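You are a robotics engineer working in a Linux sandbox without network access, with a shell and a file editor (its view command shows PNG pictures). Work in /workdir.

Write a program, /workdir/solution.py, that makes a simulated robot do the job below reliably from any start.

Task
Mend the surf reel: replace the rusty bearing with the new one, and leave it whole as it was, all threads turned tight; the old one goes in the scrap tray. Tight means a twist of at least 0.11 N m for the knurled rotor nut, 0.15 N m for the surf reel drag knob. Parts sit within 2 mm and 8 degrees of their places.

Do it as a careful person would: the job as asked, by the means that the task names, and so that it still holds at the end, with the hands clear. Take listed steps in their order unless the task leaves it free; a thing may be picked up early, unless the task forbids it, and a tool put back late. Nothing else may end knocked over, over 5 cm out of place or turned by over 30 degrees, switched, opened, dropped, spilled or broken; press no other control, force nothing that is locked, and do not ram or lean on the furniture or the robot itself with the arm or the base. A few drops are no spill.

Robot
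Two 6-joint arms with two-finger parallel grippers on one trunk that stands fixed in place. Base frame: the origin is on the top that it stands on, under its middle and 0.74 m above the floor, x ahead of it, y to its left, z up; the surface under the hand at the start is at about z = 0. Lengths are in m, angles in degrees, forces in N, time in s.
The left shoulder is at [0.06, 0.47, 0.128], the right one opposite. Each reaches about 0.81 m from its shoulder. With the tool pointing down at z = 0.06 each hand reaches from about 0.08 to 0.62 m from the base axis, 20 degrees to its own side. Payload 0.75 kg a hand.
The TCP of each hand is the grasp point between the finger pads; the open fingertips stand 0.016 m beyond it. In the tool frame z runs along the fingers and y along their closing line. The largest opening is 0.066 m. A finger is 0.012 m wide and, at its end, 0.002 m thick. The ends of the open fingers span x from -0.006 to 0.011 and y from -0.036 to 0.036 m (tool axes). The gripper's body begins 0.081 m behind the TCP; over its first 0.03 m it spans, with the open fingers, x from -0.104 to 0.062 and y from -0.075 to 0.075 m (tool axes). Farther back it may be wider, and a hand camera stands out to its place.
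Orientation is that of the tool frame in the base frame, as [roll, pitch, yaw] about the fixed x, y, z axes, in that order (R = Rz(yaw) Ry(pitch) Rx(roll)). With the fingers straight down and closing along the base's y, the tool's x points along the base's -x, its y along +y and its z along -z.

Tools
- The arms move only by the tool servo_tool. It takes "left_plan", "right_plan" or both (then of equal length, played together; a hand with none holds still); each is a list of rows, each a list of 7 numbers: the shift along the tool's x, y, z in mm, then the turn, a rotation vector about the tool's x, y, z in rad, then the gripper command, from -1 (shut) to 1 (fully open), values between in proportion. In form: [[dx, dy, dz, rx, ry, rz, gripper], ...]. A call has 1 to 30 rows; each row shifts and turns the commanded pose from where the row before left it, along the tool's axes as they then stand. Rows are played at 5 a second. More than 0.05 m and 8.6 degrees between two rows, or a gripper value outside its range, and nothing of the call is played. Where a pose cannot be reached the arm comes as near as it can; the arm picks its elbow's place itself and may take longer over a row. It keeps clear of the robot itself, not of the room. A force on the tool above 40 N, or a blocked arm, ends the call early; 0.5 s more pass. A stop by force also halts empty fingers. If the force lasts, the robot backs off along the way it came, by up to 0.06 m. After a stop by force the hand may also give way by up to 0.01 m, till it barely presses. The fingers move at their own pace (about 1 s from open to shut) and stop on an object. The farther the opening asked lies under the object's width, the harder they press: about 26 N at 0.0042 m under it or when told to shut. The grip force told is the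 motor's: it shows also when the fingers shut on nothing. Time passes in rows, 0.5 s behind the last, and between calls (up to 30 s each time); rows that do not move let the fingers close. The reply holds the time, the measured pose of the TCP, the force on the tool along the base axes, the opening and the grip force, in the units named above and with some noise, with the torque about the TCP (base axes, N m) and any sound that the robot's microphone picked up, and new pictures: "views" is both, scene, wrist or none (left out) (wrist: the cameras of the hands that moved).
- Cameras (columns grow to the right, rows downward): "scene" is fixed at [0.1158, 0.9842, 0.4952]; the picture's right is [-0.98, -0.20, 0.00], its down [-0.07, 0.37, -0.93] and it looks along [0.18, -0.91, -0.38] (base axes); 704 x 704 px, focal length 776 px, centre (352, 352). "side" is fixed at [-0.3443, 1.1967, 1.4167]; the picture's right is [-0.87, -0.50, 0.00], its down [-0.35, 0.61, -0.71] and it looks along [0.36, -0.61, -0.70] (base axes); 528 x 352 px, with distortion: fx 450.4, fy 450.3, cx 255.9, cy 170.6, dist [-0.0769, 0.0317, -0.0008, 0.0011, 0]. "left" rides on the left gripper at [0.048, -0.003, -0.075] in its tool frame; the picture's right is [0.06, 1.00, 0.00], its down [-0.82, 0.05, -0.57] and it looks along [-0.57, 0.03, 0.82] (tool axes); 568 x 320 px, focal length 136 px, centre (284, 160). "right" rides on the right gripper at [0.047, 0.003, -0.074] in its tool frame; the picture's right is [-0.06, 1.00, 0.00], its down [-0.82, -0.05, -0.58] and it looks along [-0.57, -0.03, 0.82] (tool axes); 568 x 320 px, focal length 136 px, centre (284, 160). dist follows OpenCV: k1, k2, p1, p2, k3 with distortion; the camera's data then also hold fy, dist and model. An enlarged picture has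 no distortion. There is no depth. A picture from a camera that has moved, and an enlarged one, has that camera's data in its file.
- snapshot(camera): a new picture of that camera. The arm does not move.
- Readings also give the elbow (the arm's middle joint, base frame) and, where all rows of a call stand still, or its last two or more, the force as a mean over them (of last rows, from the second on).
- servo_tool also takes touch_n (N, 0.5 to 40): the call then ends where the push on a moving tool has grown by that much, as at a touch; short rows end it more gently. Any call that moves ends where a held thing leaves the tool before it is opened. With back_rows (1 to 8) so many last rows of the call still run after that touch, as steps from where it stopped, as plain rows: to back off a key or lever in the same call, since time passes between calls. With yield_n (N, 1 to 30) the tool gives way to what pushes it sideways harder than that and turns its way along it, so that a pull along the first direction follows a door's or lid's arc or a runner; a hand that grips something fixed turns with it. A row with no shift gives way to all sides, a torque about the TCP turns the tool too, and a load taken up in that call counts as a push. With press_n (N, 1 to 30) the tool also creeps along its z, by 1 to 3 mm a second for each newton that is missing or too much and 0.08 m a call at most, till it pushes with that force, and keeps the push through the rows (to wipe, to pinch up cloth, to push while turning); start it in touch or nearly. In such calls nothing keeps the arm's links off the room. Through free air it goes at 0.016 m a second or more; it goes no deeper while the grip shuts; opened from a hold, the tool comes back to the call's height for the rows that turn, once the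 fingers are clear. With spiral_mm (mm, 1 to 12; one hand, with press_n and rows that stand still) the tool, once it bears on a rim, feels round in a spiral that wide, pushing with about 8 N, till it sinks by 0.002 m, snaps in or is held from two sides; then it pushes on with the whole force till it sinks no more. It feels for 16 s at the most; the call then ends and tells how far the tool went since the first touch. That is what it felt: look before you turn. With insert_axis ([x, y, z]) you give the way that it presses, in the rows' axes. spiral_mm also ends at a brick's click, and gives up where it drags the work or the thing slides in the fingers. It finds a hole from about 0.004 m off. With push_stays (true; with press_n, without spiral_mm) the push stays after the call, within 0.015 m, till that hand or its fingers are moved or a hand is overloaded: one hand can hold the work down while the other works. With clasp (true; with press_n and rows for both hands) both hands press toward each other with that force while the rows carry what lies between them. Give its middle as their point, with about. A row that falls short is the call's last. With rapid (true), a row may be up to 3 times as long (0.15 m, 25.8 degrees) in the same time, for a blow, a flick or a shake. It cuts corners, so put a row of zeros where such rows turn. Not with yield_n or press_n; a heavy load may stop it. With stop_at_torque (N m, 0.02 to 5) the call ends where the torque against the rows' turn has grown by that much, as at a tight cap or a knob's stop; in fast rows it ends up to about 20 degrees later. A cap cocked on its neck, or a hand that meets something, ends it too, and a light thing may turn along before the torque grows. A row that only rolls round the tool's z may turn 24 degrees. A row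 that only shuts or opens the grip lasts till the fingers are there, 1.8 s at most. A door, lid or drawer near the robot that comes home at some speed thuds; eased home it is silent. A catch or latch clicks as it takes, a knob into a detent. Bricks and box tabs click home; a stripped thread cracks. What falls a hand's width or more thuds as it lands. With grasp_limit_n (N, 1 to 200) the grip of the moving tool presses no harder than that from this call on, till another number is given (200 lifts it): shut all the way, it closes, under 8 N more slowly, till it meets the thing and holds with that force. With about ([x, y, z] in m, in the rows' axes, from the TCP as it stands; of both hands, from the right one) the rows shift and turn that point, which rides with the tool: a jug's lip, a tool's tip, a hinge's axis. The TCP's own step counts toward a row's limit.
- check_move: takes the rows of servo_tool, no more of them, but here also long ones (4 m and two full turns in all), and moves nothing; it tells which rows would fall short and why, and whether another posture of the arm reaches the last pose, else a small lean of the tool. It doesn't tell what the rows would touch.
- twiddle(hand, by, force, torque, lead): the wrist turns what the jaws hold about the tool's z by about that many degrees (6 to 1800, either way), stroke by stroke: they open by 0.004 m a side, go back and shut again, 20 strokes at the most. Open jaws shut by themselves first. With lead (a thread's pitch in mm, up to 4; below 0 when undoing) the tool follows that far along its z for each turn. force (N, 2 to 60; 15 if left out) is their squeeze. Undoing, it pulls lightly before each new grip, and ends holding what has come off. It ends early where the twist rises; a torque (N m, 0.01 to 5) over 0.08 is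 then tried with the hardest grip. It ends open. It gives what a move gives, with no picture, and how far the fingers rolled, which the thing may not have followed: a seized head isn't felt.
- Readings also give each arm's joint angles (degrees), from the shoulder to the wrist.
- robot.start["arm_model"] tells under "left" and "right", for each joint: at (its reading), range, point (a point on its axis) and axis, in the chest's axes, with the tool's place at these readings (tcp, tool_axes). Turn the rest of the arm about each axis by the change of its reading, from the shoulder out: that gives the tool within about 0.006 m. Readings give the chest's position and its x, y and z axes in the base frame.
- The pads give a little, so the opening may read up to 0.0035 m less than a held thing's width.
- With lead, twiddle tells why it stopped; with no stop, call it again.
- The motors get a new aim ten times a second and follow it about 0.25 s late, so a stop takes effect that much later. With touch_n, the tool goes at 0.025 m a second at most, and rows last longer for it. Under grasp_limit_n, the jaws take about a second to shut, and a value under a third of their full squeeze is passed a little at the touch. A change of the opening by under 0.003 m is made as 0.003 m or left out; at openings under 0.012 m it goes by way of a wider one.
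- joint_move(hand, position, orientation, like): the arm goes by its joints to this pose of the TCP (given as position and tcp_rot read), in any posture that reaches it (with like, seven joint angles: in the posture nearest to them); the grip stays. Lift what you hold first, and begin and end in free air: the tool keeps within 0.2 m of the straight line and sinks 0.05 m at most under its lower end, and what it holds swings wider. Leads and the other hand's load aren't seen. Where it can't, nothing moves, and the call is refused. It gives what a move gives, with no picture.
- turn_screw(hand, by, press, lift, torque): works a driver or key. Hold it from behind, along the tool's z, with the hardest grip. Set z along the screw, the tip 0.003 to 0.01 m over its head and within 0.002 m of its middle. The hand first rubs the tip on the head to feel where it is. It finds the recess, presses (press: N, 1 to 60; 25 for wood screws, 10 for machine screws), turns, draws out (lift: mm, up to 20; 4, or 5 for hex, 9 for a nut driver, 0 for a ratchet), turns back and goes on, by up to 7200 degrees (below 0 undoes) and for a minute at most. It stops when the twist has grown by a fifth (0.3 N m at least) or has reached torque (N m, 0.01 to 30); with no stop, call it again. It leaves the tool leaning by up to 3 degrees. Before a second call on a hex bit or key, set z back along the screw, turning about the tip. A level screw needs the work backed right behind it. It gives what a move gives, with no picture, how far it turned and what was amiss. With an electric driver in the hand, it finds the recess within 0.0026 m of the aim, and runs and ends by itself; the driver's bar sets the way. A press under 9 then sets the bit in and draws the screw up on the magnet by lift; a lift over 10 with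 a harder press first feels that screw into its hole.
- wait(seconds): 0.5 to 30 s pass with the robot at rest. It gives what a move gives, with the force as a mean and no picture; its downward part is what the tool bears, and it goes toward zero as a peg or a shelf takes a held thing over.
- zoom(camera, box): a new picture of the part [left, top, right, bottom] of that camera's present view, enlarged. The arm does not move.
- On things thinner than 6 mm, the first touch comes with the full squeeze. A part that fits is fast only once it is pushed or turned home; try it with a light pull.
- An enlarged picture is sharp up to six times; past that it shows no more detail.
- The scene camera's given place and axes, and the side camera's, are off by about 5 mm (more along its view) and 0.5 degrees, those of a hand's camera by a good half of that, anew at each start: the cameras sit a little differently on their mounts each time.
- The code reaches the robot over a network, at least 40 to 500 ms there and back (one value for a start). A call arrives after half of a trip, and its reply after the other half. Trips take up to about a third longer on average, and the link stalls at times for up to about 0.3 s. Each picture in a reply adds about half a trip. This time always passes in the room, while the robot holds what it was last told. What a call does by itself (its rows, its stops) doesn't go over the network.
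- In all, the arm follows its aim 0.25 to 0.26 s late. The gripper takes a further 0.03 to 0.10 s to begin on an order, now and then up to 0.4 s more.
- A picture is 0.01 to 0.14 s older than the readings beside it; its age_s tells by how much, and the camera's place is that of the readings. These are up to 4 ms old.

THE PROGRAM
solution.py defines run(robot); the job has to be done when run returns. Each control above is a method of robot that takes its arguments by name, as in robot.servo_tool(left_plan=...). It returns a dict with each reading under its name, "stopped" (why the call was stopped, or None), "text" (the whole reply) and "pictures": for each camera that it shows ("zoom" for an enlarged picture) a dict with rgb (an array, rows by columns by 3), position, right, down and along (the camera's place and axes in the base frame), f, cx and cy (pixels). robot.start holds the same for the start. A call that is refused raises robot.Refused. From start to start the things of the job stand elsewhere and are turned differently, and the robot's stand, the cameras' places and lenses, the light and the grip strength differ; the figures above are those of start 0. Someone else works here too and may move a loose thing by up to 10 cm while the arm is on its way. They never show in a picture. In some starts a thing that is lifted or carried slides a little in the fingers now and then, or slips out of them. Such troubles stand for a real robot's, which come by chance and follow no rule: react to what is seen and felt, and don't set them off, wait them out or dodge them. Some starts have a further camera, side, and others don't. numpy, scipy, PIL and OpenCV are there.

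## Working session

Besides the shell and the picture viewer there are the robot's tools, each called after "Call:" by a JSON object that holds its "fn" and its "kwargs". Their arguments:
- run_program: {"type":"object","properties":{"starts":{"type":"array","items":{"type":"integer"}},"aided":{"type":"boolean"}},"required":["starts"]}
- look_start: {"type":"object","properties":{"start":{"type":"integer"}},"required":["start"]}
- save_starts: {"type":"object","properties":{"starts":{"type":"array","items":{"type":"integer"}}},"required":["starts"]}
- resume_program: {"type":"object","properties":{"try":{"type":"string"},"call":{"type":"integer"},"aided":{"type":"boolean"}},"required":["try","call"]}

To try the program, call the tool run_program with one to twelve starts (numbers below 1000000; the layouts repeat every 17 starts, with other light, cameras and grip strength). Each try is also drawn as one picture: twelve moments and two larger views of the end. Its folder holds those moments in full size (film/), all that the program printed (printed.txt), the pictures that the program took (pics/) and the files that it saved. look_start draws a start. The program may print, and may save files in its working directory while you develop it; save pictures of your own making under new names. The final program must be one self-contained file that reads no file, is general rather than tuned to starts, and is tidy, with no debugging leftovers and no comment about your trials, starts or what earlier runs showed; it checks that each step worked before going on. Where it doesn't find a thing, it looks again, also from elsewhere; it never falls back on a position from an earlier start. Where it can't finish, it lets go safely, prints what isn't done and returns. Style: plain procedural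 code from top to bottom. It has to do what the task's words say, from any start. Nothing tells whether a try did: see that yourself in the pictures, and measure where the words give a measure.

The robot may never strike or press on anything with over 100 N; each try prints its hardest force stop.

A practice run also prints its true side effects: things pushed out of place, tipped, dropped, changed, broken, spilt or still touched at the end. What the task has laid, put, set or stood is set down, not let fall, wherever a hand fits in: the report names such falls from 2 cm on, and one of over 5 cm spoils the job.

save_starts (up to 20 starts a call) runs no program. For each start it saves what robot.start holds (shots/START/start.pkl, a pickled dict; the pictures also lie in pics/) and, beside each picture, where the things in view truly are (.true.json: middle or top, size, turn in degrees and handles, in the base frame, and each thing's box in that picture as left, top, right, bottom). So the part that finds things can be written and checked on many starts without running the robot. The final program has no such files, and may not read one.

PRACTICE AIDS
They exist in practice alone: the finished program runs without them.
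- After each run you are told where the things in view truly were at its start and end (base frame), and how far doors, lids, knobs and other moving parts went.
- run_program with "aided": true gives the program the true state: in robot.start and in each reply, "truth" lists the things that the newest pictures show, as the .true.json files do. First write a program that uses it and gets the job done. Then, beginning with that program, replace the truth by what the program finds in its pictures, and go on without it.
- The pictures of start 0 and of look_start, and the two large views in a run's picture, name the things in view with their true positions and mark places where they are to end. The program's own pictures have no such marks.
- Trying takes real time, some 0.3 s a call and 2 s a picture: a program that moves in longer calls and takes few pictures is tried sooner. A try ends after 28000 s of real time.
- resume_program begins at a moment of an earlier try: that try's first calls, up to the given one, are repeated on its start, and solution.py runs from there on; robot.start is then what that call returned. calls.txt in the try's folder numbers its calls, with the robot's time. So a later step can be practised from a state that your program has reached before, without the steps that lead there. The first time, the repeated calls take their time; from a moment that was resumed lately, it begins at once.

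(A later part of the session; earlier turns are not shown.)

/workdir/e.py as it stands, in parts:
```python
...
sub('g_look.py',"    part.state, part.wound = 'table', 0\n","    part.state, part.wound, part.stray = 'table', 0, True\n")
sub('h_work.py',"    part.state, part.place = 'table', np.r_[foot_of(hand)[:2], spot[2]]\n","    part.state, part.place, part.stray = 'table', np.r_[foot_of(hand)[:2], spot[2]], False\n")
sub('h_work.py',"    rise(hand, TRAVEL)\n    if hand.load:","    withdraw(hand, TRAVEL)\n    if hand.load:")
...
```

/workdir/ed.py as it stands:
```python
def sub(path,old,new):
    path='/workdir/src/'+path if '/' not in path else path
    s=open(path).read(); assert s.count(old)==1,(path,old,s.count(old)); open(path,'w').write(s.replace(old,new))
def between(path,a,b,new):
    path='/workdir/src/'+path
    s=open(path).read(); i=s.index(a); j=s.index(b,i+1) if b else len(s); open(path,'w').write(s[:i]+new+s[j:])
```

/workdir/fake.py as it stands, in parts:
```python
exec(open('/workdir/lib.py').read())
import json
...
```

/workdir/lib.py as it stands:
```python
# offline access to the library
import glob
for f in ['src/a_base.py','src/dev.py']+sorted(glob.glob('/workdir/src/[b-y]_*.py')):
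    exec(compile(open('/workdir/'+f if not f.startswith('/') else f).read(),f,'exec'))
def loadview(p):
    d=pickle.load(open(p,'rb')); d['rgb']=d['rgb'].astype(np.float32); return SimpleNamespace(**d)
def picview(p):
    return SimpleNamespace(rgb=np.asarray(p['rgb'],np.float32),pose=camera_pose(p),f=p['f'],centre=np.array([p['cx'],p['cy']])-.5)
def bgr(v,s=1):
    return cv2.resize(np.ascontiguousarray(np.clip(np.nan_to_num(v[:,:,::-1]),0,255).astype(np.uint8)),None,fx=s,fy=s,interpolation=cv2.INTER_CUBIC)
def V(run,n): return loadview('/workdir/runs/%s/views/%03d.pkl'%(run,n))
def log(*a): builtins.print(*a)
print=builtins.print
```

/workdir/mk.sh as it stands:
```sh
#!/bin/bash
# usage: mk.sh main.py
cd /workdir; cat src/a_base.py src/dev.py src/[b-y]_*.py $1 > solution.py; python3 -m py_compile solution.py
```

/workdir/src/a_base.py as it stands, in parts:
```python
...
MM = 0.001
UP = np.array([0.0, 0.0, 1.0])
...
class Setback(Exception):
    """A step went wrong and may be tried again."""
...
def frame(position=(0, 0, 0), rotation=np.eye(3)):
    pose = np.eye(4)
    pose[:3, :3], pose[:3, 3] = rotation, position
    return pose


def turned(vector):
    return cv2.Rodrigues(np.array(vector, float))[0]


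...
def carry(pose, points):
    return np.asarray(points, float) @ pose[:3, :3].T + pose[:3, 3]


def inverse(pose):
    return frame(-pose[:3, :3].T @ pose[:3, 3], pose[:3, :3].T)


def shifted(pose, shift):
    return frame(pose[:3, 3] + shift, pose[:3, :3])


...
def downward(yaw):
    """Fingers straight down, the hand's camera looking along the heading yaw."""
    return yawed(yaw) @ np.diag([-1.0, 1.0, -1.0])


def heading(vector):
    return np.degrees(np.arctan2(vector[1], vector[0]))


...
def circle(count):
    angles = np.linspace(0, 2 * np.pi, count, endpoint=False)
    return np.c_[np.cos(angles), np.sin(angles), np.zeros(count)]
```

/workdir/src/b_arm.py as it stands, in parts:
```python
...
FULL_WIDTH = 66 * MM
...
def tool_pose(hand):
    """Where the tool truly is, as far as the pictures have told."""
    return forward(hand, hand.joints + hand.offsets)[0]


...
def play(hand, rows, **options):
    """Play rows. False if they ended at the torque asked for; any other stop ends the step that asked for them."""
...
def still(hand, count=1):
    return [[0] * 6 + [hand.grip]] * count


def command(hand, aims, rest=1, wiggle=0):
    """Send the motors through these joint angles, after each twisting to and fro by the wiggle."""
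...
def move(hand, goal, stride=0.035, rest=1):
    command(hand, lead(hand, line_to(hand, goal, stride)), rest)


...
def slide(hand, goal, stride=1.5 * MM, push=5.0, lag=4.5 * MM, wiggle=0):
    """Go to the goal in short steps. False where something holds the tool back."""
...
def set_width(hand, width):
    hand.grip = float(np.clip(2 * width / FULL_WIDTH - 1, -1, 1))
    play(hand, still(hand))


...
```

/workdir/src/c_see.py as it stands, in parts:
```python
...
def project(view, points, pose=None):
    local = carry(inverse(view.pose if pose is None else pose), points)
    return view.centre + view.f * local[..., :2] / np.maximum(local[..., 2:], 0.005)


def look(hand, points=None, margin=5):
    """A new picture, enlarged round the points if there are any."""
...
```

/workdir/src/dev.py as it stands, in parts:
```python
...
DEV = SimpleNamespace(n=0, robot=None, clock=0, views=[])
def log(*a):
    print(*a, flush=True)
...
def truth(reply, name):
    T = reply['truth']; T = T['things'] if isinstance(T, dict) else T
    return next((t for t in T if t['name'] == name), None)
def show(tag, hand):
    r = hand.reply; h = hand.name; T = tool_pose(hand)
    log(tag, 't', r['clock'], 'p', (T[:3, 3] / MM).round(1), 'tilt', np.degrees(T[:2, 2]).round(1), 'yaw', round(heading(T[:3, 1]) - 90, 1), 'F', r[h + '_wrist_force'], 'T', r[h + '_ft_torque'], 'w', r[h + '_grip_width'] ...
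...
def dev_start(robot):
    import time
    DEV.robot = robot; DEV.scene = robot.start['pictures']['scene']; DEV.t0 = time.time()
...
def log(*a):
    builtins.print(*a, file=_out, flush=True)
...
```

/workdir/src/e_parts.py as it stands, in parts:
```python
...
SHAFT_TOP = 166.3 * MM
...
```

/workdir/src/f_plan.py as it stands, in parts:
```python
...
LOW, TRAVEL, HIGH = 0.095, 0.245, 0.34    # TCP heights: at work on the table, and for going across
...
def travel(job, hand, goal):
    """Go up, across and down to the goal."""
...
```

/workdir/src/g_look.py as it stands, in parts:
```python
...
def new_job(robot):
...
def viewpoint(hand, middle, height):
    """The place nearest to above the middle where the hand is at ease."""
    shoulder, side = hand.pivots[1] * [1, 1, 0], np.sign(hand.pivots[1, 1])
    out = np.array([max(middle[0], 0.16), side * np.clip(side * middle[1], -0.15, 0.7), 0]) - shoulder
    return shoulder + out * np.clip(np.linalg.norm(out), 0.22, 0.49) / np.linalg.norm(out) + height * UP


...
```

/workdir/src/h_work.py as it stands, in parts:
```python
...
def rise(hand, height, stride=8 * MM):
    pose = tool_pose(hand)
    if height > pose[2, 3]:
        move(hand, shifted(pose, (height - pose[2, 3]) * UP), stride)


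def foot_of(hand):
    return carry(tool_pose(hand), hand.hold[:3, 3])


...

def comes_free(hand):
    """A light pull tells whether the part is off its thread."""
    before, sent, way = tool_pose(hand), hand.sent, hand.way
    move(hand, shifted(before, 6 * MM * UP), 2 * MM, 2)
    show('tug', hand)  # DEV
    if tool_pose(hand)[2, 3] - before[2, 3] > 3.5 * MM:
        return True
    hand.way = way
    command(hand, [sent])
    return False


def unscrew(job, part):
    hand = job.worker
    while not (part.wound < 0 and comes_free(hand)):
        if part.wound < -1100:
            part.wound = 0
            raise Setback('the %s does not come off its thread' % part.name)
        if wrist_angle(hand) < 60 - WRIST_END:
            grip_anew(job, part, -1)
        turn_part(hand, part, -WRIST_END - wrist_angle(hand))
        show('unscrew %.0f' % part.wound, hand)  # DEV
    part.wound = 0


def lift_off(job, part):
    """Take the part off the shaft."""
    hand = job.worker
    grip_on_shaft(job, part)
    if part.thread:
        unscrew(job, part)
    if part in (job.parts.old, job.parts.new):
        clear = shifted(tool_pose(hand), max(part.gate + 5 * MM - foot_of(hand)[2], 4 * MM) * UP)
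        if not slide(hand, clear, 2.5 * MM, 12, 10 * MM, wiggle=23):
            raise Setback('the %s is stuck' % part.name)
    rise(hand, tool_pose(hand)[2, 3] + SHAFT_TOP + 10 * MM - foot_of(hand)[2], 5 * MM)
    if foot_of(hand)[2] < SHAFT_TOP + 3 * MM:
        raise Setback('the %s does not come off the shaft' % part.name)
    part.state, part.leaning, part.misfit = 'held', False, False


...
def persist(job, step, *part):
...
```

Call:
{"fn": "run_program", "kwargs": {"starts": [0,5,14,7,10,12,13,15,16,8,3], "aided": true}}

```text
start 0: the program ran to its end; ended at 1358 s after 771 calls; force stops 0; side effects: none; picture: runs/040_start0/film.png
truly, at the start (base frame, m): new bearing middle [0.229, -0.115, 0.005], turned 141.0 degrees; reel rotor middle [0.225, 0.02, 0.114], turned -90.0 degrees; surf reel spool middle [0.24, 0.02, 0.141], turned -90.0 degrees; surf reel drag knob middle [0.24, 0.02, 0.169], turned -90.0 degrees; scrap top [0.24, 0.21, 0.004], turned -90.0 degrees; scrap tray middle [0.24, 0.21, 0.012], turned -90.0 degrees; leaflet middle [0.529, 0.33, 0.133], turned -96.0 degrees
truly, at the end (base frame, m): reel rotor middle [0.225, 0.02, 0.114], turned -91.0 degrees; surf reel spool middle [0.24, 0.02, 0.142], turned -135.0 degrees; surf reel drag knob middle [0.328, 0.115, 0.009], turned 77.0 degrees; rusty bearing middle [0.241, 0.209, 0.009], turned -178.0 degrees; scrap top [0.24, 0.21, 0.004], turned -90.0 degrees; leaflet middle [0.529, 0.33, 0.133], turned -96.0 degrees; scrap tray middle [0.24, 0.21, 0.012], turned -90.0 degrees; yellow ferrule cap middle [0.295, 0.76, 0.009], turned 90.0 degrees
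Trying again: stopped in row 11 (left hand): the held thing left the tool; the commanded pose is now the measured one
Giving up: the hands have no room for the drag knob. Not done: put on the drag knob.

start 5: the program ran to its end; ended at 1491 s after 1061 calls; force stops 0; side effects: none; picture: runs/040_start5/film.png
truly, at the start (base frame, m): new bearing middle [0.367, -0.12, 0.005], turned -133.0 degrees; reel rotor middle [0.225, 0.02, 0.114], turned -90.0 degrees; surf reel spool middle [0.24, 0.02, 0.141], turned -90.0 degrees; surf reel drag knob middle [0.24, 0.02, 0.169], turned -90.0 degrees; scrap top [0.24, 0.21, 0.004], turned -90.0 degrees; leaflet middle [0.513, 0.241, 0.133], turned -73.0 degrees; scrap tray middle [0.24, 0.21, 0.012], turned -90.0 degrees
truly, at the end (base frame, m): new bearing middle [0.24, 0.02, 0.086], turned 85.0 degrees; reel rotor middle [0.225, 0.02, 0.114], turned -89.0 degrees; surf reel spool middle [0.24, 0.02, 0.141], turned 150.0 degrees; surf reel drag knob middle [0.24, 0.02, 0.169], turned -60.0 degrees; rusty bearing middle [0.245, 0.212, 0.009], turned -178.0 degrees; scrap top [0.24, 0.21, 0.004], turned -90.0 degrees; leaflet middle [0.513, 0.241, 0.133], turned -73.0 degrees; scrap tray middle [0.24, 0.21, 0.012], turned -90.0 degrees; yellow ferrule cap middle [0.295, 0.76, 0.009], turned 90.0 degrees
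The reel is mended.

start 14: the program ran to its end; ended at 1681 s after 1149 calls; force stops 0; side effects: none; picture: runs/040_start14/film.png
truly, at the start (base frame, m): new bearing middle [0.11, -0.193, 0.005], turned 26.0 degrees; reel rotor middle [0.175, 0.02, 0.114], turned -90.0 degrees; surf reel spool middle [0.19, 0.02, 0.141], turned -90.0 degrees; surf reel drag knob middle [0.19, 0.02, 0.169], turned -90.0 degrees; scrap top [0.19, 0.21, 0.004], turned -90.0 degrees; leaflet middle [0.402, 0.313, 0.133], turned -93.0 degrees; scrap tray middle [0.19, 0.21, 0.012], turned -90.0 degrees
truly, at the end (base frame, m): new bearing middle [0.19, 0.02, 0.086], turned 19.0 degrees; reel rotor middle [0.175, 0.019, 0.114], turned -89.0 degrees; surf reel spool middle [0.19, 0.02, 0.141], turned 173.0 degrees; surf reel drag knob middle [0.19, 0.02, 0.169], turned 137.0 degrees; rusty bearing middle [0.191, 0.211, 0.009], turned -173.0 degrees; scrap top [0.19, 0.21, 0.004], turned -90.0 degrees; leaflet middle [0.402, 0.313, 0.133], turned -93.0 degrees; scrap tray middle [0.19, 0.21, 0.012], turned -90.0 degrees
Trying again: the rusty bearing is stuck
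Trying again: stopped in row 13 (right hand): the arm was blocked; the commanded pose is now the measured one
Trying again: the new bearing is not where it was
Trying again: the rotor sits askew in the fingers
Trying again: stopped in row 7 (right hand): the held thing left the tool; the commanded pose is now the measured one
Trying again: the spool is not where it was
The reel is mended.

start 7: the program ran to its end; ended at 1411 s after 1044 calls; force stops 0; side effects: none; picture: runs/040_start7/film.png
truly, at the start (base frame, m): new bearing middle [0.425, -0.065, 0.005], turned 69.0 degrees; reel rotor middle [0.275, 0.02, 0.114], turned -90.0 degrees; surf reel spool middle [0.29, 0.02, 0.141], turned -90.0 degrees; surf reel drag knob middle [0.29, 0.02, 0.169], turned -90.0 degrees; scrap top [0.29, 0.21, 0.004], turned -90.0 degrees; scrap tray middle [0.29, 0.21, 0.012], turned -90.0 degrees; leaflet middle [0.508, 0.323, 0.133], turned -104.0 degrees
truly, at the end (base frame, m): new bearing middle [0.29, 0.02, 0.086], turned 24.0 degrees; reel rotor middle [0.275, 0.02, 0.114], turned -89.0 degrees; surf reel spool middle [0.29, 0.021, 0.141], turned 165.0 degrees; surf reel drag knob middle [0.29, 0.02, 0.169], turned 129.0 degrees; rusty bearing middle [0.29, 0.211, 0.009], turned -177.0 degrees; scrap top [0.291, 0.209, 0.004], turned -90.0 degrees; leaflet middle [0.508, 0.323, 0.133], turned -104.0 degrees; scrap tray middle [0.291, 0.209, 0.012], turned -90.0 degrees
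The reel is mended.

start 10: the program ran to its end; ended at 869 s after 396 calls; force stops 0; side effects: none; picture: runs/040_start10/film.png
truly, at the start (base frame, m): new bearing middle [0.177, -0.246, 0.005], turned 150.0 degrees; reel rotor middle [0.175, -0.08, 0.114], turned -90.0 degrees; surf reel spool middle [0.19, -0.08, 0.141], turned -90.0 degrees; surf reel drag knob middle [0.19, -0.08, 0.169], turned -90.0 degrees; scrap top [0.19, 0.11, 0.004], turned -90.0 degrees; leaflet middle [0.38, 0.29, 0.133], turned -100.0 degrees; yellow ferrule cap middle [0.245, 0.66, 0.009], turned 90.0 degrees; winding check middle [0.145, 0.66, 0.005], turned -90.0 degrees; tapered fore grip middle [0.275, 0.73, 0.017], turned -90.0 degrees; red lock nut middle [0.145, 0.73, 0.007], turned 90.0 degrees; reel seat middle [0.275, 0.8, 0.037], turned -90.0 degrees
truly, at the end (base frame, m): new bearing middle [0.177, -0.246, 0.005], turned 150.0 degrees; reel rotor middle [0.175, -0.08, 0.114], turned -90.0 degrees; red shim washer middle [0.376, -0.162, 0.002], turned -88.0 degrees; surf reel spool middle [0.336, -0.251, 0.024], turned -85.0 degrees; knurled rotor nut middle [0.499, 0.058, 0.013], turned -102.0 degrees; surf reel drag knob middle [0.305, -0.169, 0.009], turned 121.0 degrees; scrap top [0.19, 0.11, 0.004], turned -90.0 degrees; leaflet middle [0.38, 0.29, 0.133], turned -100.0 degrees; yellow ferrule cap middle [0.245, 0.66, 0.009], turned 90.0 degrees; winding check middle [0.145, 0.66, 0.005], turned -90.0 degrees; tapered fore grip middle [0.275, 0.73, 0.017], turned -90.0 degrees
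Trying again: stopped in row 6 (right hand): the held thing left the tool; the commanded pose is now the measured one
Giving up: the rotor nut is not to be found. Not done: take off the rotor nut, take off the rotor, scrap the rusty bearing, put on the new bearing, put on the rotor, put on the rotor nut, square up the rotor, put on the shim washer, put on the spool, put on the drag knob.

start 12: the program ran to its end; ended at 1280 s after 979 calls; force stops 0; side effects: none; picture: runs/040_start12/film.png
truly, at the start (base frame, m): new bearing middle [0.192, -0.004, 0.005], turned 3.0 degrees; reel rotor middle [0.225, -0.08, 0.114], turned -90.0 degrees; surf reel spool middle [0.24, -0.08, 0.141], turned -90.0 degrees; surf reel drag knob middle [0.24, -0.08, 0.169], turned -90.0 degrees; scrap top [0.24, 0.11, 0.004], turned -90.0 degrees; leaflet middle [0.496, 0.272, 0.133], turned -100.0 degrees; yellow ferrule cap middle [0.295, 0.66, 0.009], turned 90.0 degrees; winding check middle [0.195, 0.66, 0.005], turned -90.0 degrees; tapered fore grip middle [0.325, 0.73, 0.017], turned -90.0 degrees; red lock nut middle [0.195, 0.73, 0.007], turned 90.0 degrees; scrap tray middle [0.24, 0.11, 0.012], turned -90.0 degrees; reel seat middle [0.325, 0.8, 0.037], turned -90.0 degrees
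truly, at the end (base frame, m): new bearing middle [0.24, -0.079, 0.086], turned 9.0 degrees; reel rotor middle [0.225, -0.08, 0.114], turned -91.0 degrees; surf reel spool middle [0.24, -0.08, 0.141], turned 173.0 degrees; surf reel drag knob middle [0.24, -0.08, 0.169], turned 125.0 degrees; rusty bearing middle [0.241, 0.103, 0.009], turned 16.0 degrees; scrap top [0.24, 0.109, 0.004], turned -90.0 degrees; leaflet middle [0.496, 0.272, 0.133], turned -100.0 degrees; yellow ferrule cap middle [0.295, 0.66, 0.009], turned 90.0 degrees; winding check middle [0.195, 0.66, 0.005], turned -90.0 degrees; tapered fore grip middle [0.325, 0.73, 0.017], turned -90.0 degrees; red lock nut middle [0.195, 0.73, 0.007], turned 90.0 degrees
Trying again: the rotor does not come off the shaft
The reel is mended.

start 13: the program ran to its end; ended at 1321 s after 988 calls; force stops 0; side effects: none; picture: runs/040_start13/film.png
truly, at the start (base frame, m): new bearing middle [0.235, 0.001, 0.005], turned -27.0 degrees; reel rotor middle [0.225, -0.08, 0.114], turned -90.0 degrees; surf reel spool middle [0.24, -0.08, 0.141], turned -90.0 degrees; surf reel drag knob middle [0.24, -0.08, 0.169], turned -90.0 degrees; scrap top [0.24, 0.11, 0.004], turned -90.0 degrees; scrap tray middle [0.24, 0.11, 0.012], turned -90.0 degrees; leaflet middle [0.492, 0.064, 0.133], turned -83.0 degrees
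truly, at the end (base frame, m): new bearing middle [0.24, -0.08, 0.086], turned -40.0 degrees; reel rotor middle [0.225, -0.081, 0.114], turned -87.0 degrees; surf reel spool middle [0.239, -0.08, 0.141], turned -166.0 degrees; surf reel drag knob middle [0.24, -0.08, 0.169], turned 142.0 degrees; rusty bearing middle [0.243, 0.109, 0.009], turned 17.0 degrees; scrap top [0.241, 0.111, 0.004], turned -90.0 degrees; yellow ferrule cap middle [0.295, 0.66, 0.009], turned 90.0 degrees; winding check middle [0.195, 0.66, 0.005], turned -90.0 degrees; tapered fore grip middle [0.325, 0.73, 0.017], turned -90.0 degrees; red lock nut middle [0.195, 0.73, 0.007], turned 90.0 degrees
Trying again: the rotor is not where it was
The reel is mended.

start 15: the program ran to its end; ended at 1618 s after 1187 calls; force stops 1, the hardest at 50 N; side effects: none; picture: runs/040_start15/film.png
truly, at the start (base frame, m): new bearing middle [0.196, -0.172, 0.005], turned -51.0 degrees; reel rotor middle [0.175, 0.02, 0.114], turned -90.0 degrees; surf reel spool middle [0.19, 0.02, 0.141], turned -90.0 degrees; surf reel drag knob middle [0.19, 0.02, 0.169], turned -90.0 degrees; scrap top [0.19, 0.21, 0.004], turned -90.0 degrees; scrap tray middle [0.19, 0.21, 0.012], turned -90.0 degrees; leaflet middle [0.414, 0.419, 0.133], turned -107.0 degrees
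truly, at the end (base frame, m): new bearing middle [0.19, 0.02, 0.086], turned -36.0 degrees; reel rotor middle [0.175, 0.02, 0.114], turned -90.0 degrees; surf reel spool middle [0.19, 0.02, 0.141], turned -179.0 degrees; surf reel drag knob middle [0.19, 0.02, 0.169], turned 135.0 degrees; rusty bearing middle [0.188, 0.206, 0.009], turned -74.0 degrees; scrap top [0.19, 0.209, 0.004], turned -90.0 degrees; leaflet middle [0.414, 0.419, 0.133], turned -107.0 degrees; yellow ferrule cap middle [0.245, 0.76, 0.009], turned 90.0 degrees; scrap tray middle [0.19, 0.209, 0.012], turned -90.0 degrees
Trying again: stopped in row 9 (right hand): the force on the tool passed its limit at 50 N (the readings are from after the stop); the commanded pose is now the measured one
Trying again: the new bearing does not sit as it did
The reel is mended.

start 16: the program ran to its end; ended at 1609 s after 1030 calls; force stops 0; side effects: none; picture: runs/040_start16/film.png
truly, at the start (base frame, m): new bearing middle [0.122, -0.27, 0.005], turned 77.0 degrees; reel rotor middle [0.175, -0.03, 0.114], turned -90.0 degrees; surf reel spool middle [0.19, -0.03, 0.141], turned -90.0 degrees; surf reel drag knob middle [0.19, -0.03, 0.169], turned -90.0 degrees; scrap top [0.19, 0.16, 0.004], turned -90.0 degrees; leaflet middle [0.439, 0.343, 0.133], turned -92.0 degrees; yellow ferrule cap middle [0.245, 0.71, 0.009], turned 90.0 degrees; winding check middle [0.145, 0.71, 0.005], turned -90.0 degrees; tapered fore grip middle [0.275, 0.78, 0.017], turned -90.0 degrees
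truly, at the end (base frame, m): new bearing middle [0.19, -0.03, 0.086], turned 76.0 degrees; reel rotor middle [0.176, -0.03, 0.114], turned -90.0 degrees; surf reel spool middle [0.189, -0.03, 0.141], turned 172.0 degrees; knurled rotor nut middle [0.19, -0.03, 0.129], turned 25.0 degrees; surf reel drag knob middle [0.19, -0.03, 0.169], turned 104.0 degrees; rusty bearing middle [0.186, 0.16, 0.009], turned 102.0 degrees; scrap top [0.19, 0.16, 0.004], turned -90.0 degrees; leaflet middle [0.439, 0.343, 0.133], turned -92.0 degrees; yellow ferrule cap middle [0.245, 0.71, 0.009], turned 90.0 degrees; winding check middle [0.145, 0.71, 0.005], turned -90.0 degrees; tapered fore grip middle [0.275, 0.78, 0.017], turned -90.0 degrees
Trying again: the new bearing is not where it was
The reel is mended.

start 8: the program ran to its end; ended at 1308 s after 783 calls; force stops 0; side effects: none; picture: runs/040_start8/film.png
truly, at the start (base frame, m): new bearing middle [0.172, -0.167, 0.005], turned 144.0 degrees; reel rotor middle [0.175, -0.08, 0.114], turned -90.0 degrees; surf reel spool middle [0.19, -0.08, 0.141], turned -90.0 degrees; surf reel drag knob middle [0.19, -0.08, 0.169], turned -90.0 degrees; scrap top [0.19, 0.11, 0.004], turned -90.0 degrees; yellow ferrule cap middle [0.245, 0.66, 0.009], turned 90.0 degrees; winding check middle [0.145, 0.66, 0.005], turned -90.0 degrees; tapered fore grip middle [0.275, 0.73, 0.017], turned -90.0 degrees; leaflet middle [0.505, 0.203, 0.133], turned -88.0 degrees; red lock nut middle [0.145, 0.73, 0.007], turned 90.0 degrees; reel seat middle [0.275, 0.8, 0.037], turned -90.0 degrees
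truly, at the end (base frame, m): new bearing middle [0.19, -0.08, 0.086], turned -122.0 degrees; reel rotor middle [0.175, -0.081, 0.114], turned -89.0 degrees; surf reel spool middle [0.19, -0.079, 0.142], turned -85.0 degrees; surf reel drag knob middle [0.253, -0.16, 0.009], turned 176.0 degrees; rusty bearing middle [0.189, 0.113, 0.009], turned -7.0 degrees; scrap top [0.19, 0.11, 0.004], turned -90.0 degrees; yellow ferrule cap middle [0.245, 0.66, 0.009], turned 90.0 degrees; tapered fore grip middle [0.275, 0.73, 0.017], turned -90.0 degrees; winding check middle [0.145, 0.66, 0.005], turned -90.0 degrees; leaflet middle [0.505, 0.203, 0.133], turned -88.0 degrees; red lock nut middle [0.145, 0.73, 0.007], turned 90.0 degrees
Trying again: stopped in row 25 (right hand): the held thing left the tool; the commanded pose is now the measured one
Trying again: stopped in row 5 (right hand): the held thing left the tool; the commanded pose is now the measured one
Trying again: the rusty bearing did not come to stand on the table
Trying again: the rotor has to be taken another way
Trying again: stopped in row 6 (right hand): the held thing left the tool; the commanded pose is now the measured one
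Trying again: the drag knob has to be taken another way
Giving up: the hands have no room for the drag knob. Not done: put on the drag knob.

start 3: the program ran to its end; ended at 1289 s after 1025 calls; force stops 0; side effects: none; picture: runs/040_start3/film.png
truly, at the start (base frame, m): new bearing middle [0.354, -0.172, 0.005], turned 168.0 degrees; reel rotor middle [0.275, -0.08, 0.114], turned -90.0 degrees; surf reel spool middle [0.29, -0.08, 0.141], turned -90.0 degrees; surf reel drag knob middle [0.29, -0.08, 0.169], turned -90.0 degrees; scrap top [0.29, 0.11, 0.004], turned -90.0 degrees; yellow ferrule cap middle [0.345, 0.66, 0.009], turned 90.0 degrees; winding check middle [0.245, 0.66, 0.005], turned -90.0 degrees; tapered fore grip middle [0.375, 0.73, 0.017], turned -90.0 degrees; red lock nut middle [0.245, 0.73, 0.007], turned 90.0 degrees
truly, at the end (base frame, m): new bearing middle [0.29, -0.08, 0.086], turned -21.0 degrees; reel rotor middle [0.275, -0.08, 0.114], turned -90.0 degrees; surf reel spool middle [0.29, -0.08, 0.141], turned 169.0 degrees; surf reel drag knob middle [0.29, -0.08, 0.169], turned 34.0 degrees; rusty bearing middle [0.283, 0.112, 0.009], turned -81.0 degrees; scrap top [0.293, 0.11, 0.004], turned -90.0 degrees; yellow ferrule cap middle [0.345, 0.66, 0.009], turned 90.0 degrees; winding check middle [0.245, 0.66, 0.005], turned -90.0 degrees; tapered fore grip middle [0.375, 0.73, 0.017], turned -90.0 degrees; red lock nut middle [0.245, 0.73, 0.007], turned 90.0 degrees
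Trying again: the rotor nut has slid in the fingers
The reel is mended.
```

```bash
cd /workdir && F="^     step\|^     T\|^settled\|twists"; echo 15; grep -v "$F" runs/040_start15/log.txt | grep -B9 -A3 "Trying again" | cut -c1-160; echo; echo 14;  grep -v "$F" runs/040_start14/log.txt | grep -B8 "Trying again.*\(stuck\|blocked\|askew\)" | cut -c1-150; echo; echo 12; grep -v "$F" runs/040_start12/log.txt | grep -B4 -A5 "Trying again" | cut -c1-150
```

```text
15
shut on rotor nut t 363.1 p [181.4  14.2 149.5] tilt [ 0.  -0.5] yaw -88.2 F [-1.5, -5.3, -0.1] T [0.09, -0.18, -0.05] w 0.024 25.9  []
unscrew 372 t 366.7 p [180.7  14.4 150.7] tilt [ 0.1 -0.9] yaw -118.6 F [-1.3, -6.8, 0.4] T [0.1, -0.04, -0.05] w 0.024 26.0  []
shut on rotor nut t 375.0 p [181.3  15.  150.8] tilt [ 0.  -0.7] yaw -88.4 F [0.1, 3.0, -0.8] T [0.0, -0.01, -0.03] w 0.0238 25.3  []
unscrew 42 t 378.6 p [181.1  15.2 152.1] tilt [-0.  -0.5] yaw -118.7 F [-0.2, 2.0, -9.6] T [0.22, -0.06, -0.01] w 0.0238 26.2  []
shut on rotor nut t 388.8 p [181.4  14.8 152.1] tilt [ 0.  -0.7] yaw -88.0 F [0.2, 0.0, -5.1] T [0.09, -0.01, -0.03] w 0.0235 25.8  []
unscrew -287 t 392.5 p [180.9  15.  154.4] tilt [-0.  -0.5] yaw -118.8 F [-0.6, -1.9, -0.3] T [0.04, 0.0, 0.0] w 0.0235 25.9  []
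tug t 394.3 p [181.4  14.6 157.9] tilt [ 0.1 -0.6] yaw -118.8 F [-0.7, 0.1, -1.4] T [0.08, -0.02, -0.02] w 0.0235 25.7  []
shut on rotor nut t 406.7 p [181.3  15.1 151.8] tilt [-0.4  0.1] yaw -88.7 F [0.1, 1.1, 6.6] T [-0.13, 0.05, 0.05] w 0.0238 26.1  []
STOPPED t 409.0 p [196.5  30.7 154.1] tilt [1.2 4.6] yaw 53.2 F [1.4, 3.6, 1.8] T [0.06, -0.11, -0.04] w 0.0 20.4 stopped in row 9 (right hand): the force on th
Trying again: stopped in row 9 (right hand): the force on the tool passed its limit at 50 N (the readings are from after the stop); the commanded pose is now th
measure rotor nut 26 like 0.80 share 0.85 [180.9  15.9 131.8] 0.0
measure rotor nut 27 like 0.87 share 0.90 [180.9  15.6 131.9] 0.0
shut on rotor nut t 426.3 p [181.4  16.9 150.4] tilt [-0. -0.] yaw -269.7 F [-1.5, -5.2, 1.8] T [0.02, -0.03, 0.01] w 0.0238 25.9  ['stops so far: 1, the hardes
--
   slide z 140.5 behind -1.9 force 9.6 [-0.2  0.4] [-0.2 -0.3]
down new bearing [ -0.2039  -1.5666 121.5641]
   slide z 152.1 behind 1.7 force -0.3 [0.5 0.4] [-0.   0.3]
   slide z 149.4 behind 2.9 force 6.2 [ 0.4 -0.6] [-0.   0.2]
   slide z 149.4 behind 6.8 force 12.2 [ 0.5 -0.7] [-0.   0.4]
   slide z 149.4 behind 10.7 force 14.6 [ 0.5 -0.7] [0.1 0.6]
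pressed [181.0464  15.8107 123.095 ]
measure new bearing 44 like 0.81 share 0.74 [180.6  15.7 122.9] 0.0
SEATED new bearing [ -0.4264  -0.0745 122.9018] 82.09106090005234 None 0
Trying again: the new bearing does not sit as it did
measure new bearing 45 like 0.81 share 0.81 [180.4  15.7 122.9] 0.0
shut on new bearing t 812.2 p [180.9  17.5 139.2] tilt [ 0.1 -0.2] yaw -269.5 F [-1.8, -5.0, -0.7] T [0.09, 0.0, 0.03] w 0.0228 26.0  ['stops so far: 1, the har
   slide z 142.2 behind 1.6 force 7.9 [0.2 0.6] [ 0.1 -0.3]

14
NOT settled [ 0.1 -0.4 -1. ] [-0.3 -0.3  0.1]
shut on rusty bearing t 513.7 p [180.7  16.2  99.5] tilt [-0.4  0.2] yaw -263.0 F [-1.1, -1.3, 8.7] T [0.0, -0.08, 0.01] w 0.0224 33.4  []
   slide z 101.1 behind 3.3 force 6.4 [-0.3 -0.8] [-0.4 -0.1]
   slide z 105.4 behind 4.0 force 2.3 [-0.2 -0.7] [-0.4 -0.3]
   slide z 108.6 behind 5.7 force 5.9 [-0.3 -0.9] [-0.5 -0.4]
   slide z 111.9 behind 7.4 force 6.6 [-0.3 -0.9] [-0.4 -0.5]
   slide z 115.2 behind 9.0 force 9.0 [-0.1 -1. ] [-0.4 -0.6]
   slide z 118.9 behind 10.2 force 11.2 [-0.3 -1.4] [-0.4 -0.8]
Trying again: the rusty bearing is stuck
--
   slide z 29.3 behind 0.9 force 0.9 [ 0.4 -0.5] [-0.1 -0.2]
   slide z 25.4 behind 0.9 force 1.1 [ 0.1 -0.2] [-0.2 -0.2]
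   slide z 22.0 behind 1.2 force 10.6 [ 0.4 -0.7] [-0.2 -0.2]
measure rusty bearing 36 like 0.95 share 0.92 [184.  213.7   2.5] 0.0
tray 37 [0.1854 0.2113] [0.0849 0.1106] 97
=== put on the new bearing   t=672 real=458 view=37
PICK new bearing right [ 0.1269 -0.2066 -0.0004] 120 0 0.03805410428709206
STOPPED t 682.2 p [ 204.4 -334.4  336.3] tilt [ 0.2 -0.2] yaw 61.4 F [0.9, 0.9, 0.9] T [0.0, 0.02, -0.01] w 0.034 0.0 stopped in row 13 (right hand): 
Trying again: stopped in row 13 (right hand): the arm was blocked; the commanded pose is now the measured one
--
measure new bearing 47 like 0.62 share 0.67 [181.5  15.1  80.3] 0.0
SEATED new bearing [-0.2368  0.6578 80.3417] 82.56971705974706 None 0
=== put on the rotor   t=886 real=596 view=47
PICK rotor right [ 0.3301 -0.35   -0.0061] 88.0 0 0.030969001352787018
measure rotor 48 like 0.97 share 0.94 [ 330.2 -349.9   -6.2] 0.0
bail 63 72 178.0
shut on rotor t 907.3 p [ 331.1 -347.6   38.3] tilt [0.4 0.6] yaw 87.0 F [1.5, -0.5, -0.1] T [0.04, 0.0, -0.03] w 0.0469 32.6  ['stops so far: 1']
measure rotor 50 like 0.26 share 0.10 [181.7  20.6 180.9] 0.0
Trying again: the rotor sits askew in the fingers

12
=== take off the rotor   t=382 real=274 view=30
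measure rotor 31 like 0.99 share 0.98 [237.8 -77.2  82. ] 0.0
bail 67 67 179.0
shut on rotor t 400.2 p [237.6 -75.  124.3] tilt [0.2 0. ] yaw 89.2 F [-1.3, -2.4, 3.6] T [0.0, -0.07, 0.0] w 0.0472 29.5  []
Trying again: the rotor does not come off the shaft
measure rotor 33 like 0.98 share 0.98 [237.6 -76.9  82.2] 0.0
bail 67 67 -160.0
shut on rotor t 421.0 p [236.7 -75.2 124.8] tilt [-0.  0.] yaw -250.3 F [0.3, -0.7, 0.0] T [0.08, -0.03, 0.03] w 0.0472 30.2  []
SET DOWN rotor right [ 0.34 -0.29  0.  ]
   slide z 61.7 behind -0.3 force 0.6 [-0.8  0.9] [-0.3 -0.2]
```

```bash
cd /workdir && for d in runs/039_* runs/040_*; do grep -q "left the tool" $d/log.txt || continue; echo $d; awk '/^===|^PICK|^SET DOWN/{last=substr($0,1,60)} /^STOPPED.*left the/{print "  ", last, "|", substr($0,9,45); f=3} f>0&&/^(measure|no )/{print "       ", substr($0,1,90); f=0}' $d/log.txt; done; for r in 039 040; do cat runs/${r}_start{5,14,0}/log.txt runs/${r}_start{4,2,6,11,9,3,12,13}/log.txt 2>/dev/null | awk '/^NOT settled/{n++} /^settled/{s++; k+=$2} END{print n,s,k/s}'; done; for s in 0 5 14 7 12 13 15 16 8 3; do echo $s $(grep "^     step" runs/040_start$s/log.txt | tail -1 | sed 's/.*\] \[//') gates: $(grep "^gate" runs/040_start$s/log.txt | awk '{print $2 $3}' | sed 's/\[.*//' | uniq -c | tr -s ' \n' ' ') $(grep "^down new\|^pressed" runs/040_start$s/log.txt | sed 's/.* \([0-9.]*\) *\]/\1/' | cut -c1-5); done
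```

```text
runs/039_start1
   SET DOWN spool right [ 0.33 -0.3   0.  ] | t 241.4 p [ 329.6 -302.3  248.6] tilt [0.2 1.
        measure spool 27 like 0.33 share 0.28 [ 269.7 -200.5    7.5] 0.0
runs/039_start5
   SET DOWN shim washer left [0.15 0.19 0.  ] | t 308.7 p [148.5 183.7 251. ] tilt [ 0.  -0.7
        measure shim washer 26 like 0.90 share 0.89 [102.7 189.   -0.7] 0.0
runs/040_start0
   SET DOWN shim washer left [0.33 0.19 0.  ] | t 336.9 p [323.4 189.6  99.8] tilt [-0.2  0.1
        measure shim washer 25 like 0.81 share 0.89 [328.4 199.7  -0.5] 0.0
runs/040_start10
   SET DOWN rotor nut right [ 0.42 -0.21  0.  ] | t 441.8 p [ 420.1 -210.3  116.6] tilt [1.  0.
        no rotor nut 24 0.0
runs/040_start14
   PICK shim washer right [ 0.2504 -0.2794 -0.0049] 90 0 0.0205 | t 1249.2 p [ 248.7 -279.4  245. ] tilt [-0.2 
        measure shim washer 70 like 0.81 share 0.59 [ 241.6 -282.5   -0.2] 0.0
runs/040_start8
   SET DOWN rotor nut right [ 0.23 -0.3   0.  ] | t 400.9 p [ 221.5 -252.5  252.6] tilt [0.1 1.
        measure rotor nut 24 like 0.60 share 0.81 [ 235.3 -273.    -0.3] 0.0
   SET DOWN rotor right [ 0.43 -0.28  0.  ] | t 437.4 p [ 430.2 -278.4   64.9] tilt [ 0.3 -
        measure rotor 27 like 0.98 share 1.00 [ 431.6 -277.6    0.3] 0.0
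   PICK drag knob right [ 0.3181 -0.1681  0.0032] -46.402370139 | t 1277.6 p [ 316.3 -170.1  226.6] tilt [-0.4 
        measure drag knob 63 like 0.86 share 0.90 [ 250.3 -159.3   -0.6] 0.0
61 660 1.72424
20 628 1.69108
0 0.07 0.7 0.23 0.06 0.21 0.06] gates: 1 newbearing 1 rotor 1 rotornut 1 shimwasher 1 spool 82.90 81.93
5 0.08 0.77 0.15 0.06 0.13 0.05] gates: 1 newbearing 3 rotor 1 rotornut 2 shimwasher 2 spool 1 dragknob 82.22 81.46
14 0.08 0.57 0.17 0.06 0.22 0.08] gates: 6 newbearing 3 rotor 1 rotornut 1 shimwasher 1 spool 1 dragknob 82.34
7 0.07 0.66 0.13 0.06 0.09 0.11] gates: 1 newbearing 1 rotor 2 rotornut 1 shimwasher 2 spool 1 dragknob 81.93 81.71
12 0.06 0.5 0.23 0.08 0.22 0.05] gates: 1 newbearing 1 rotor 6 rotornut 1 shimwasher 1 spool 1 dragknob 81.85 81.39
13 0.05 0.51 0.15 0.06 0.17 0.11] gates: 1 newbearing 1 rotor 1 rotornut 1 shimwasher 1 spool 1 dragknob 82.44 81.36
15 0.08 0.66 0.13 0.06 0.1 0.09] gates: 2 newbearing 1 rotor 1 rotornut 1 shimwasher 1 spool 5 dragknob 121.5 81.93 81.13
16 0.05 0.58 0.22 0.07 0.22 0.11] gates: 2 newbearing 1 rotor 2 rotornut 2 shimwasher 1 spool 1 dragknob 82.04 81.18
8 0.06 0.63 0.17 0.06 0.18 0.05] gates: 1 newbearing 1 rotor 3 rotornut 1 shimwasher 1 spool 81.78
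3 0.05 0.63 0.17 0.06 0.22 0.13] gates: 1 newbearing 1 rotor 5 rotornut 1 shimwasher 1 spool 1 dragknob 82.03
```

```bash
cd /workdir
grep -A12 "left the tool" runs/039_start1/log.txt | grep -v "^     step" | cut -c1-100 | head -12; ls runs/040_start10/views | tail -1; python3 - <<'E'
exec(open('/workdir/lib.py').read())
def crop(run,ns,p,half=0.06):
    best=[]
    for n in ns:
        v=V(run,n); u=project(v,np.array(p)); d=carry(inverse(v.pose),np.array(p))[2]
        k=v.f*half/d
        if d>0.05 and 10<u[0]<558 and 10<u[1]<300: best.append((k,n,u,v))
    best.sort(key=lambda b:-b[0]); out=[]
    for k,n,u,v in best[:3]:
        M=np.array([[150/k,0,150-u[0]*150/k],[0,150/k,150-u[1]*150/k]]); im=cv2.warpAffine(bgr(v.rgb),M,(300,300),flags=cv2.INTER_CUBIC)
        cv2.putText(im,str(n),(5,20),0,.6,(0,255,0)); out.append(im)
    return out
cv2.imwrite('v/m.png',np.hstack(crop('039_start1',range(27,40),[.306,-.258,.03])+crop('040_start10',range(24,40),[.499,.058,.013])))
E
```

```text
Trying again: stopped in row 3 (right hand): the held thing left the tool; the commanded pose is now
measure spool 27 like 0.33 share 0.28 [ 269.7 -200.5    7.5] 0.0
no spool 28 0.11
no spool 29 0.11
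no spool 30 0.26
measure spool 31 like 0.30 share 0.28 [ 291.5 -215.     7.4] 0.0
no spool 32 0.18
no spool 33 0.14
no spool 34 0.13
no spool 35 0.24
no spool 36 0.07
112.pkl
```

View /workdir/v/m.png

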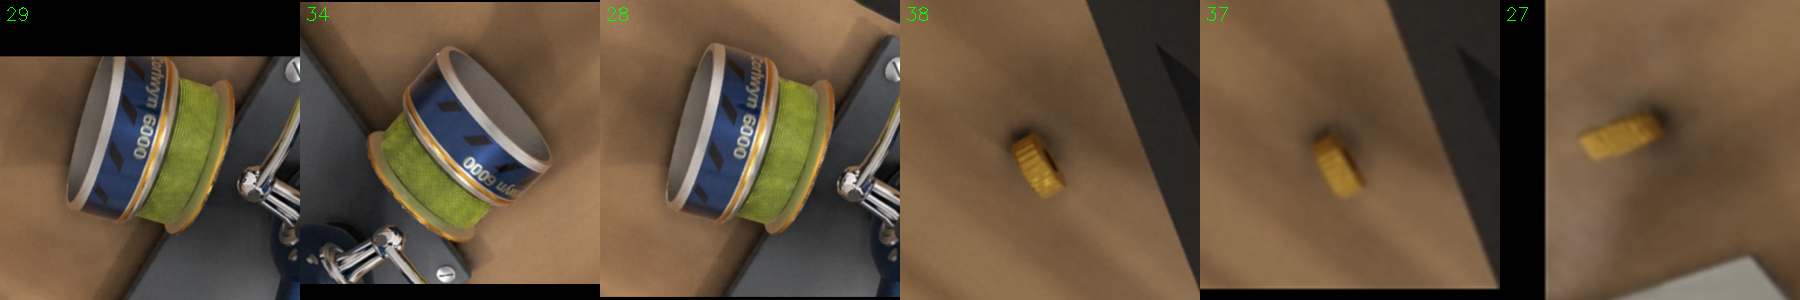

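```bash
cd /workdir && python3 - <<'E'
from ed import *
between('h_work.py','def comes_free(','def unscrew(','''def comes_free(hand):
    """A light pull tells whether the part is off its thread."""
    before, sent, way = tool_pose(hand), hand.sent, hand.way
    slide(hand, shifted(before, 12 * MM * UP), 2 * MM, 7, 7 * MM)
    show('tug %.1f' % ((tool_pose(hand)[2, 3] - before[2, 3]) / MM), hand)  # DEV
    if tool_pose(hand)[2, 3] - before[2, 3] > 3.5 * MM:
        return True
    hand.way = way
    command(hand, [sent])
    return False


''')
sub('h_work.py','''        if not slide(hand, clear, 2.5 * MM, 12, 10 * MM, wiggle=23):
            raise Setback('the %s is stuck' % part.name)
    rise(hand, tool_pose(hand)[2, 3] + SHAFT_TOP + 10 * MM - foot_of(hand)[2], 5 * MM)
    if foot_of(hand)[2] < SHAFT_TOP + 3 * MM:
        raise Setback('the %s does not come off the shaft' % part.name)
    part.state, part.leaning, part.misfit = 'held', False, False
''','''        if not slide(hand, clear, 2.5 * MM, 15, 15 * MM, wiggle=23):
            raise Setback('the %s is stuck' % part.name)
    for _ in range(3):
        rise(hand, tool_pose(hand)[2, 3] + SHAFT_TOP + 12 * MM - foot_of(hand)[2], 5 * MM)
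        if foot_of(hand)[2] > SHAFT_TOP + 5 * MM:
            part.state, part.leaning, part.misfit = 'held', False, False
            return
    raise Setback('the %s does not come off the shaft' % part.name)
''')
E
cat > x.py <<'E'
def pose_line(t):
    return ' '.join(str(t.get(k)) for k in ('name','centre','size','yaw','tilt','foot_top_z'))
def run(robot):
    dev_start(robot)
    job = new_job(robot); P = job.parts
    rng = np.random.default_rng(int(abs(robot.start['pictures']['scene']['position'][0]) * 1e6))
    persist(job, find_reel); persist(job, survey)
    h = job.worker; sg = 1 if h.name == 'left' else -1
    spots = [np.array([x, sg * y, 0]) for x, y in ((.2,.3),(.45,.3),(.33,.22),(.22,.42),(.48,.44),(.35,.38),(.33,.3))]
    names = ['surf reel drag knob','surf reel spool','red shim washer','knurled rotor nut','reel rotor','rusty bearing']
    got = []
    for part, spot, name in zip((P.knob,P.spool,P.washer,P.nut,P.rotor,P.old), spots, names):
        try:
            persist(job, lambda j, p: p.state == 'reel' and lift_off(j, p), part)
            if part.state == 'held':
                yaw = rng.uniform(0, 180)
                travel(job, h, frame(spot + TRAVEL * UP, downward(yaw)))
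                a = rng.uniform(0, 2 * np.pi); tilt = rng.uniform(25, 70)
                z = rng.uniform(.14, .22)
                R = turned(np.radians(tilt) * np.array([np.cos(a), np.sin(a), 0])) @ downward(yaw)
                for k in (1, .6, .3):
                    try:
                        R = turned(k * np.radians(tilt) * np.array([np.cos(a), np.sin(a), 0])) @ downward(yaw)
                        move(h, frame(spot + z * UP, R)); break
                    except Setback as e: log('lean', e)
                h.load = None; set_width(h, FULL_WIDTH); play(h, still(h, 8))
                move(h, frame(spot + TRAVEL * UP, downward(yaw)))
        except (Setback, GiveUp) as e:
            log('trouble', e); h.load = None; set_width(h, FULL_WIDTH)
        part.state = 'gone'
        t = truth(robot.snapshot(camera=h.name), name) or truth(robot.snapshot(camera='scene'), name)
        if not t: log('DROP', name, None); continue
        c = np.array(t['centre']); ns = []
        try:
            for z, turn in ((TRAVEL, 0), (.13, 0), (.11, 100)):
                eye = viewpoint(h, c, z)
                if np.linalg.norm((eye - job.axis)[:2]) < .17: eye[2] = TRAVEL
                travel(job, h, frame(eye, downward(heading(eye - h.pivots[1]) + turn)))
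                look(h, c + (.14 if z == TRAVEL else part.radius + .03) * circle(8)); ns.append(DEV.n)
            t = truth(robot.snapshot(camera=h.name), name) or t
        except Setback as e: log('trouble', e)
        log('DROP', pose_line(t), ns); got.append((part.name, t, ns))
    pickle.dump(got, open('got.pkl', 'wb'))
E
./mk.sh x.py
```

```text
(no output)
```

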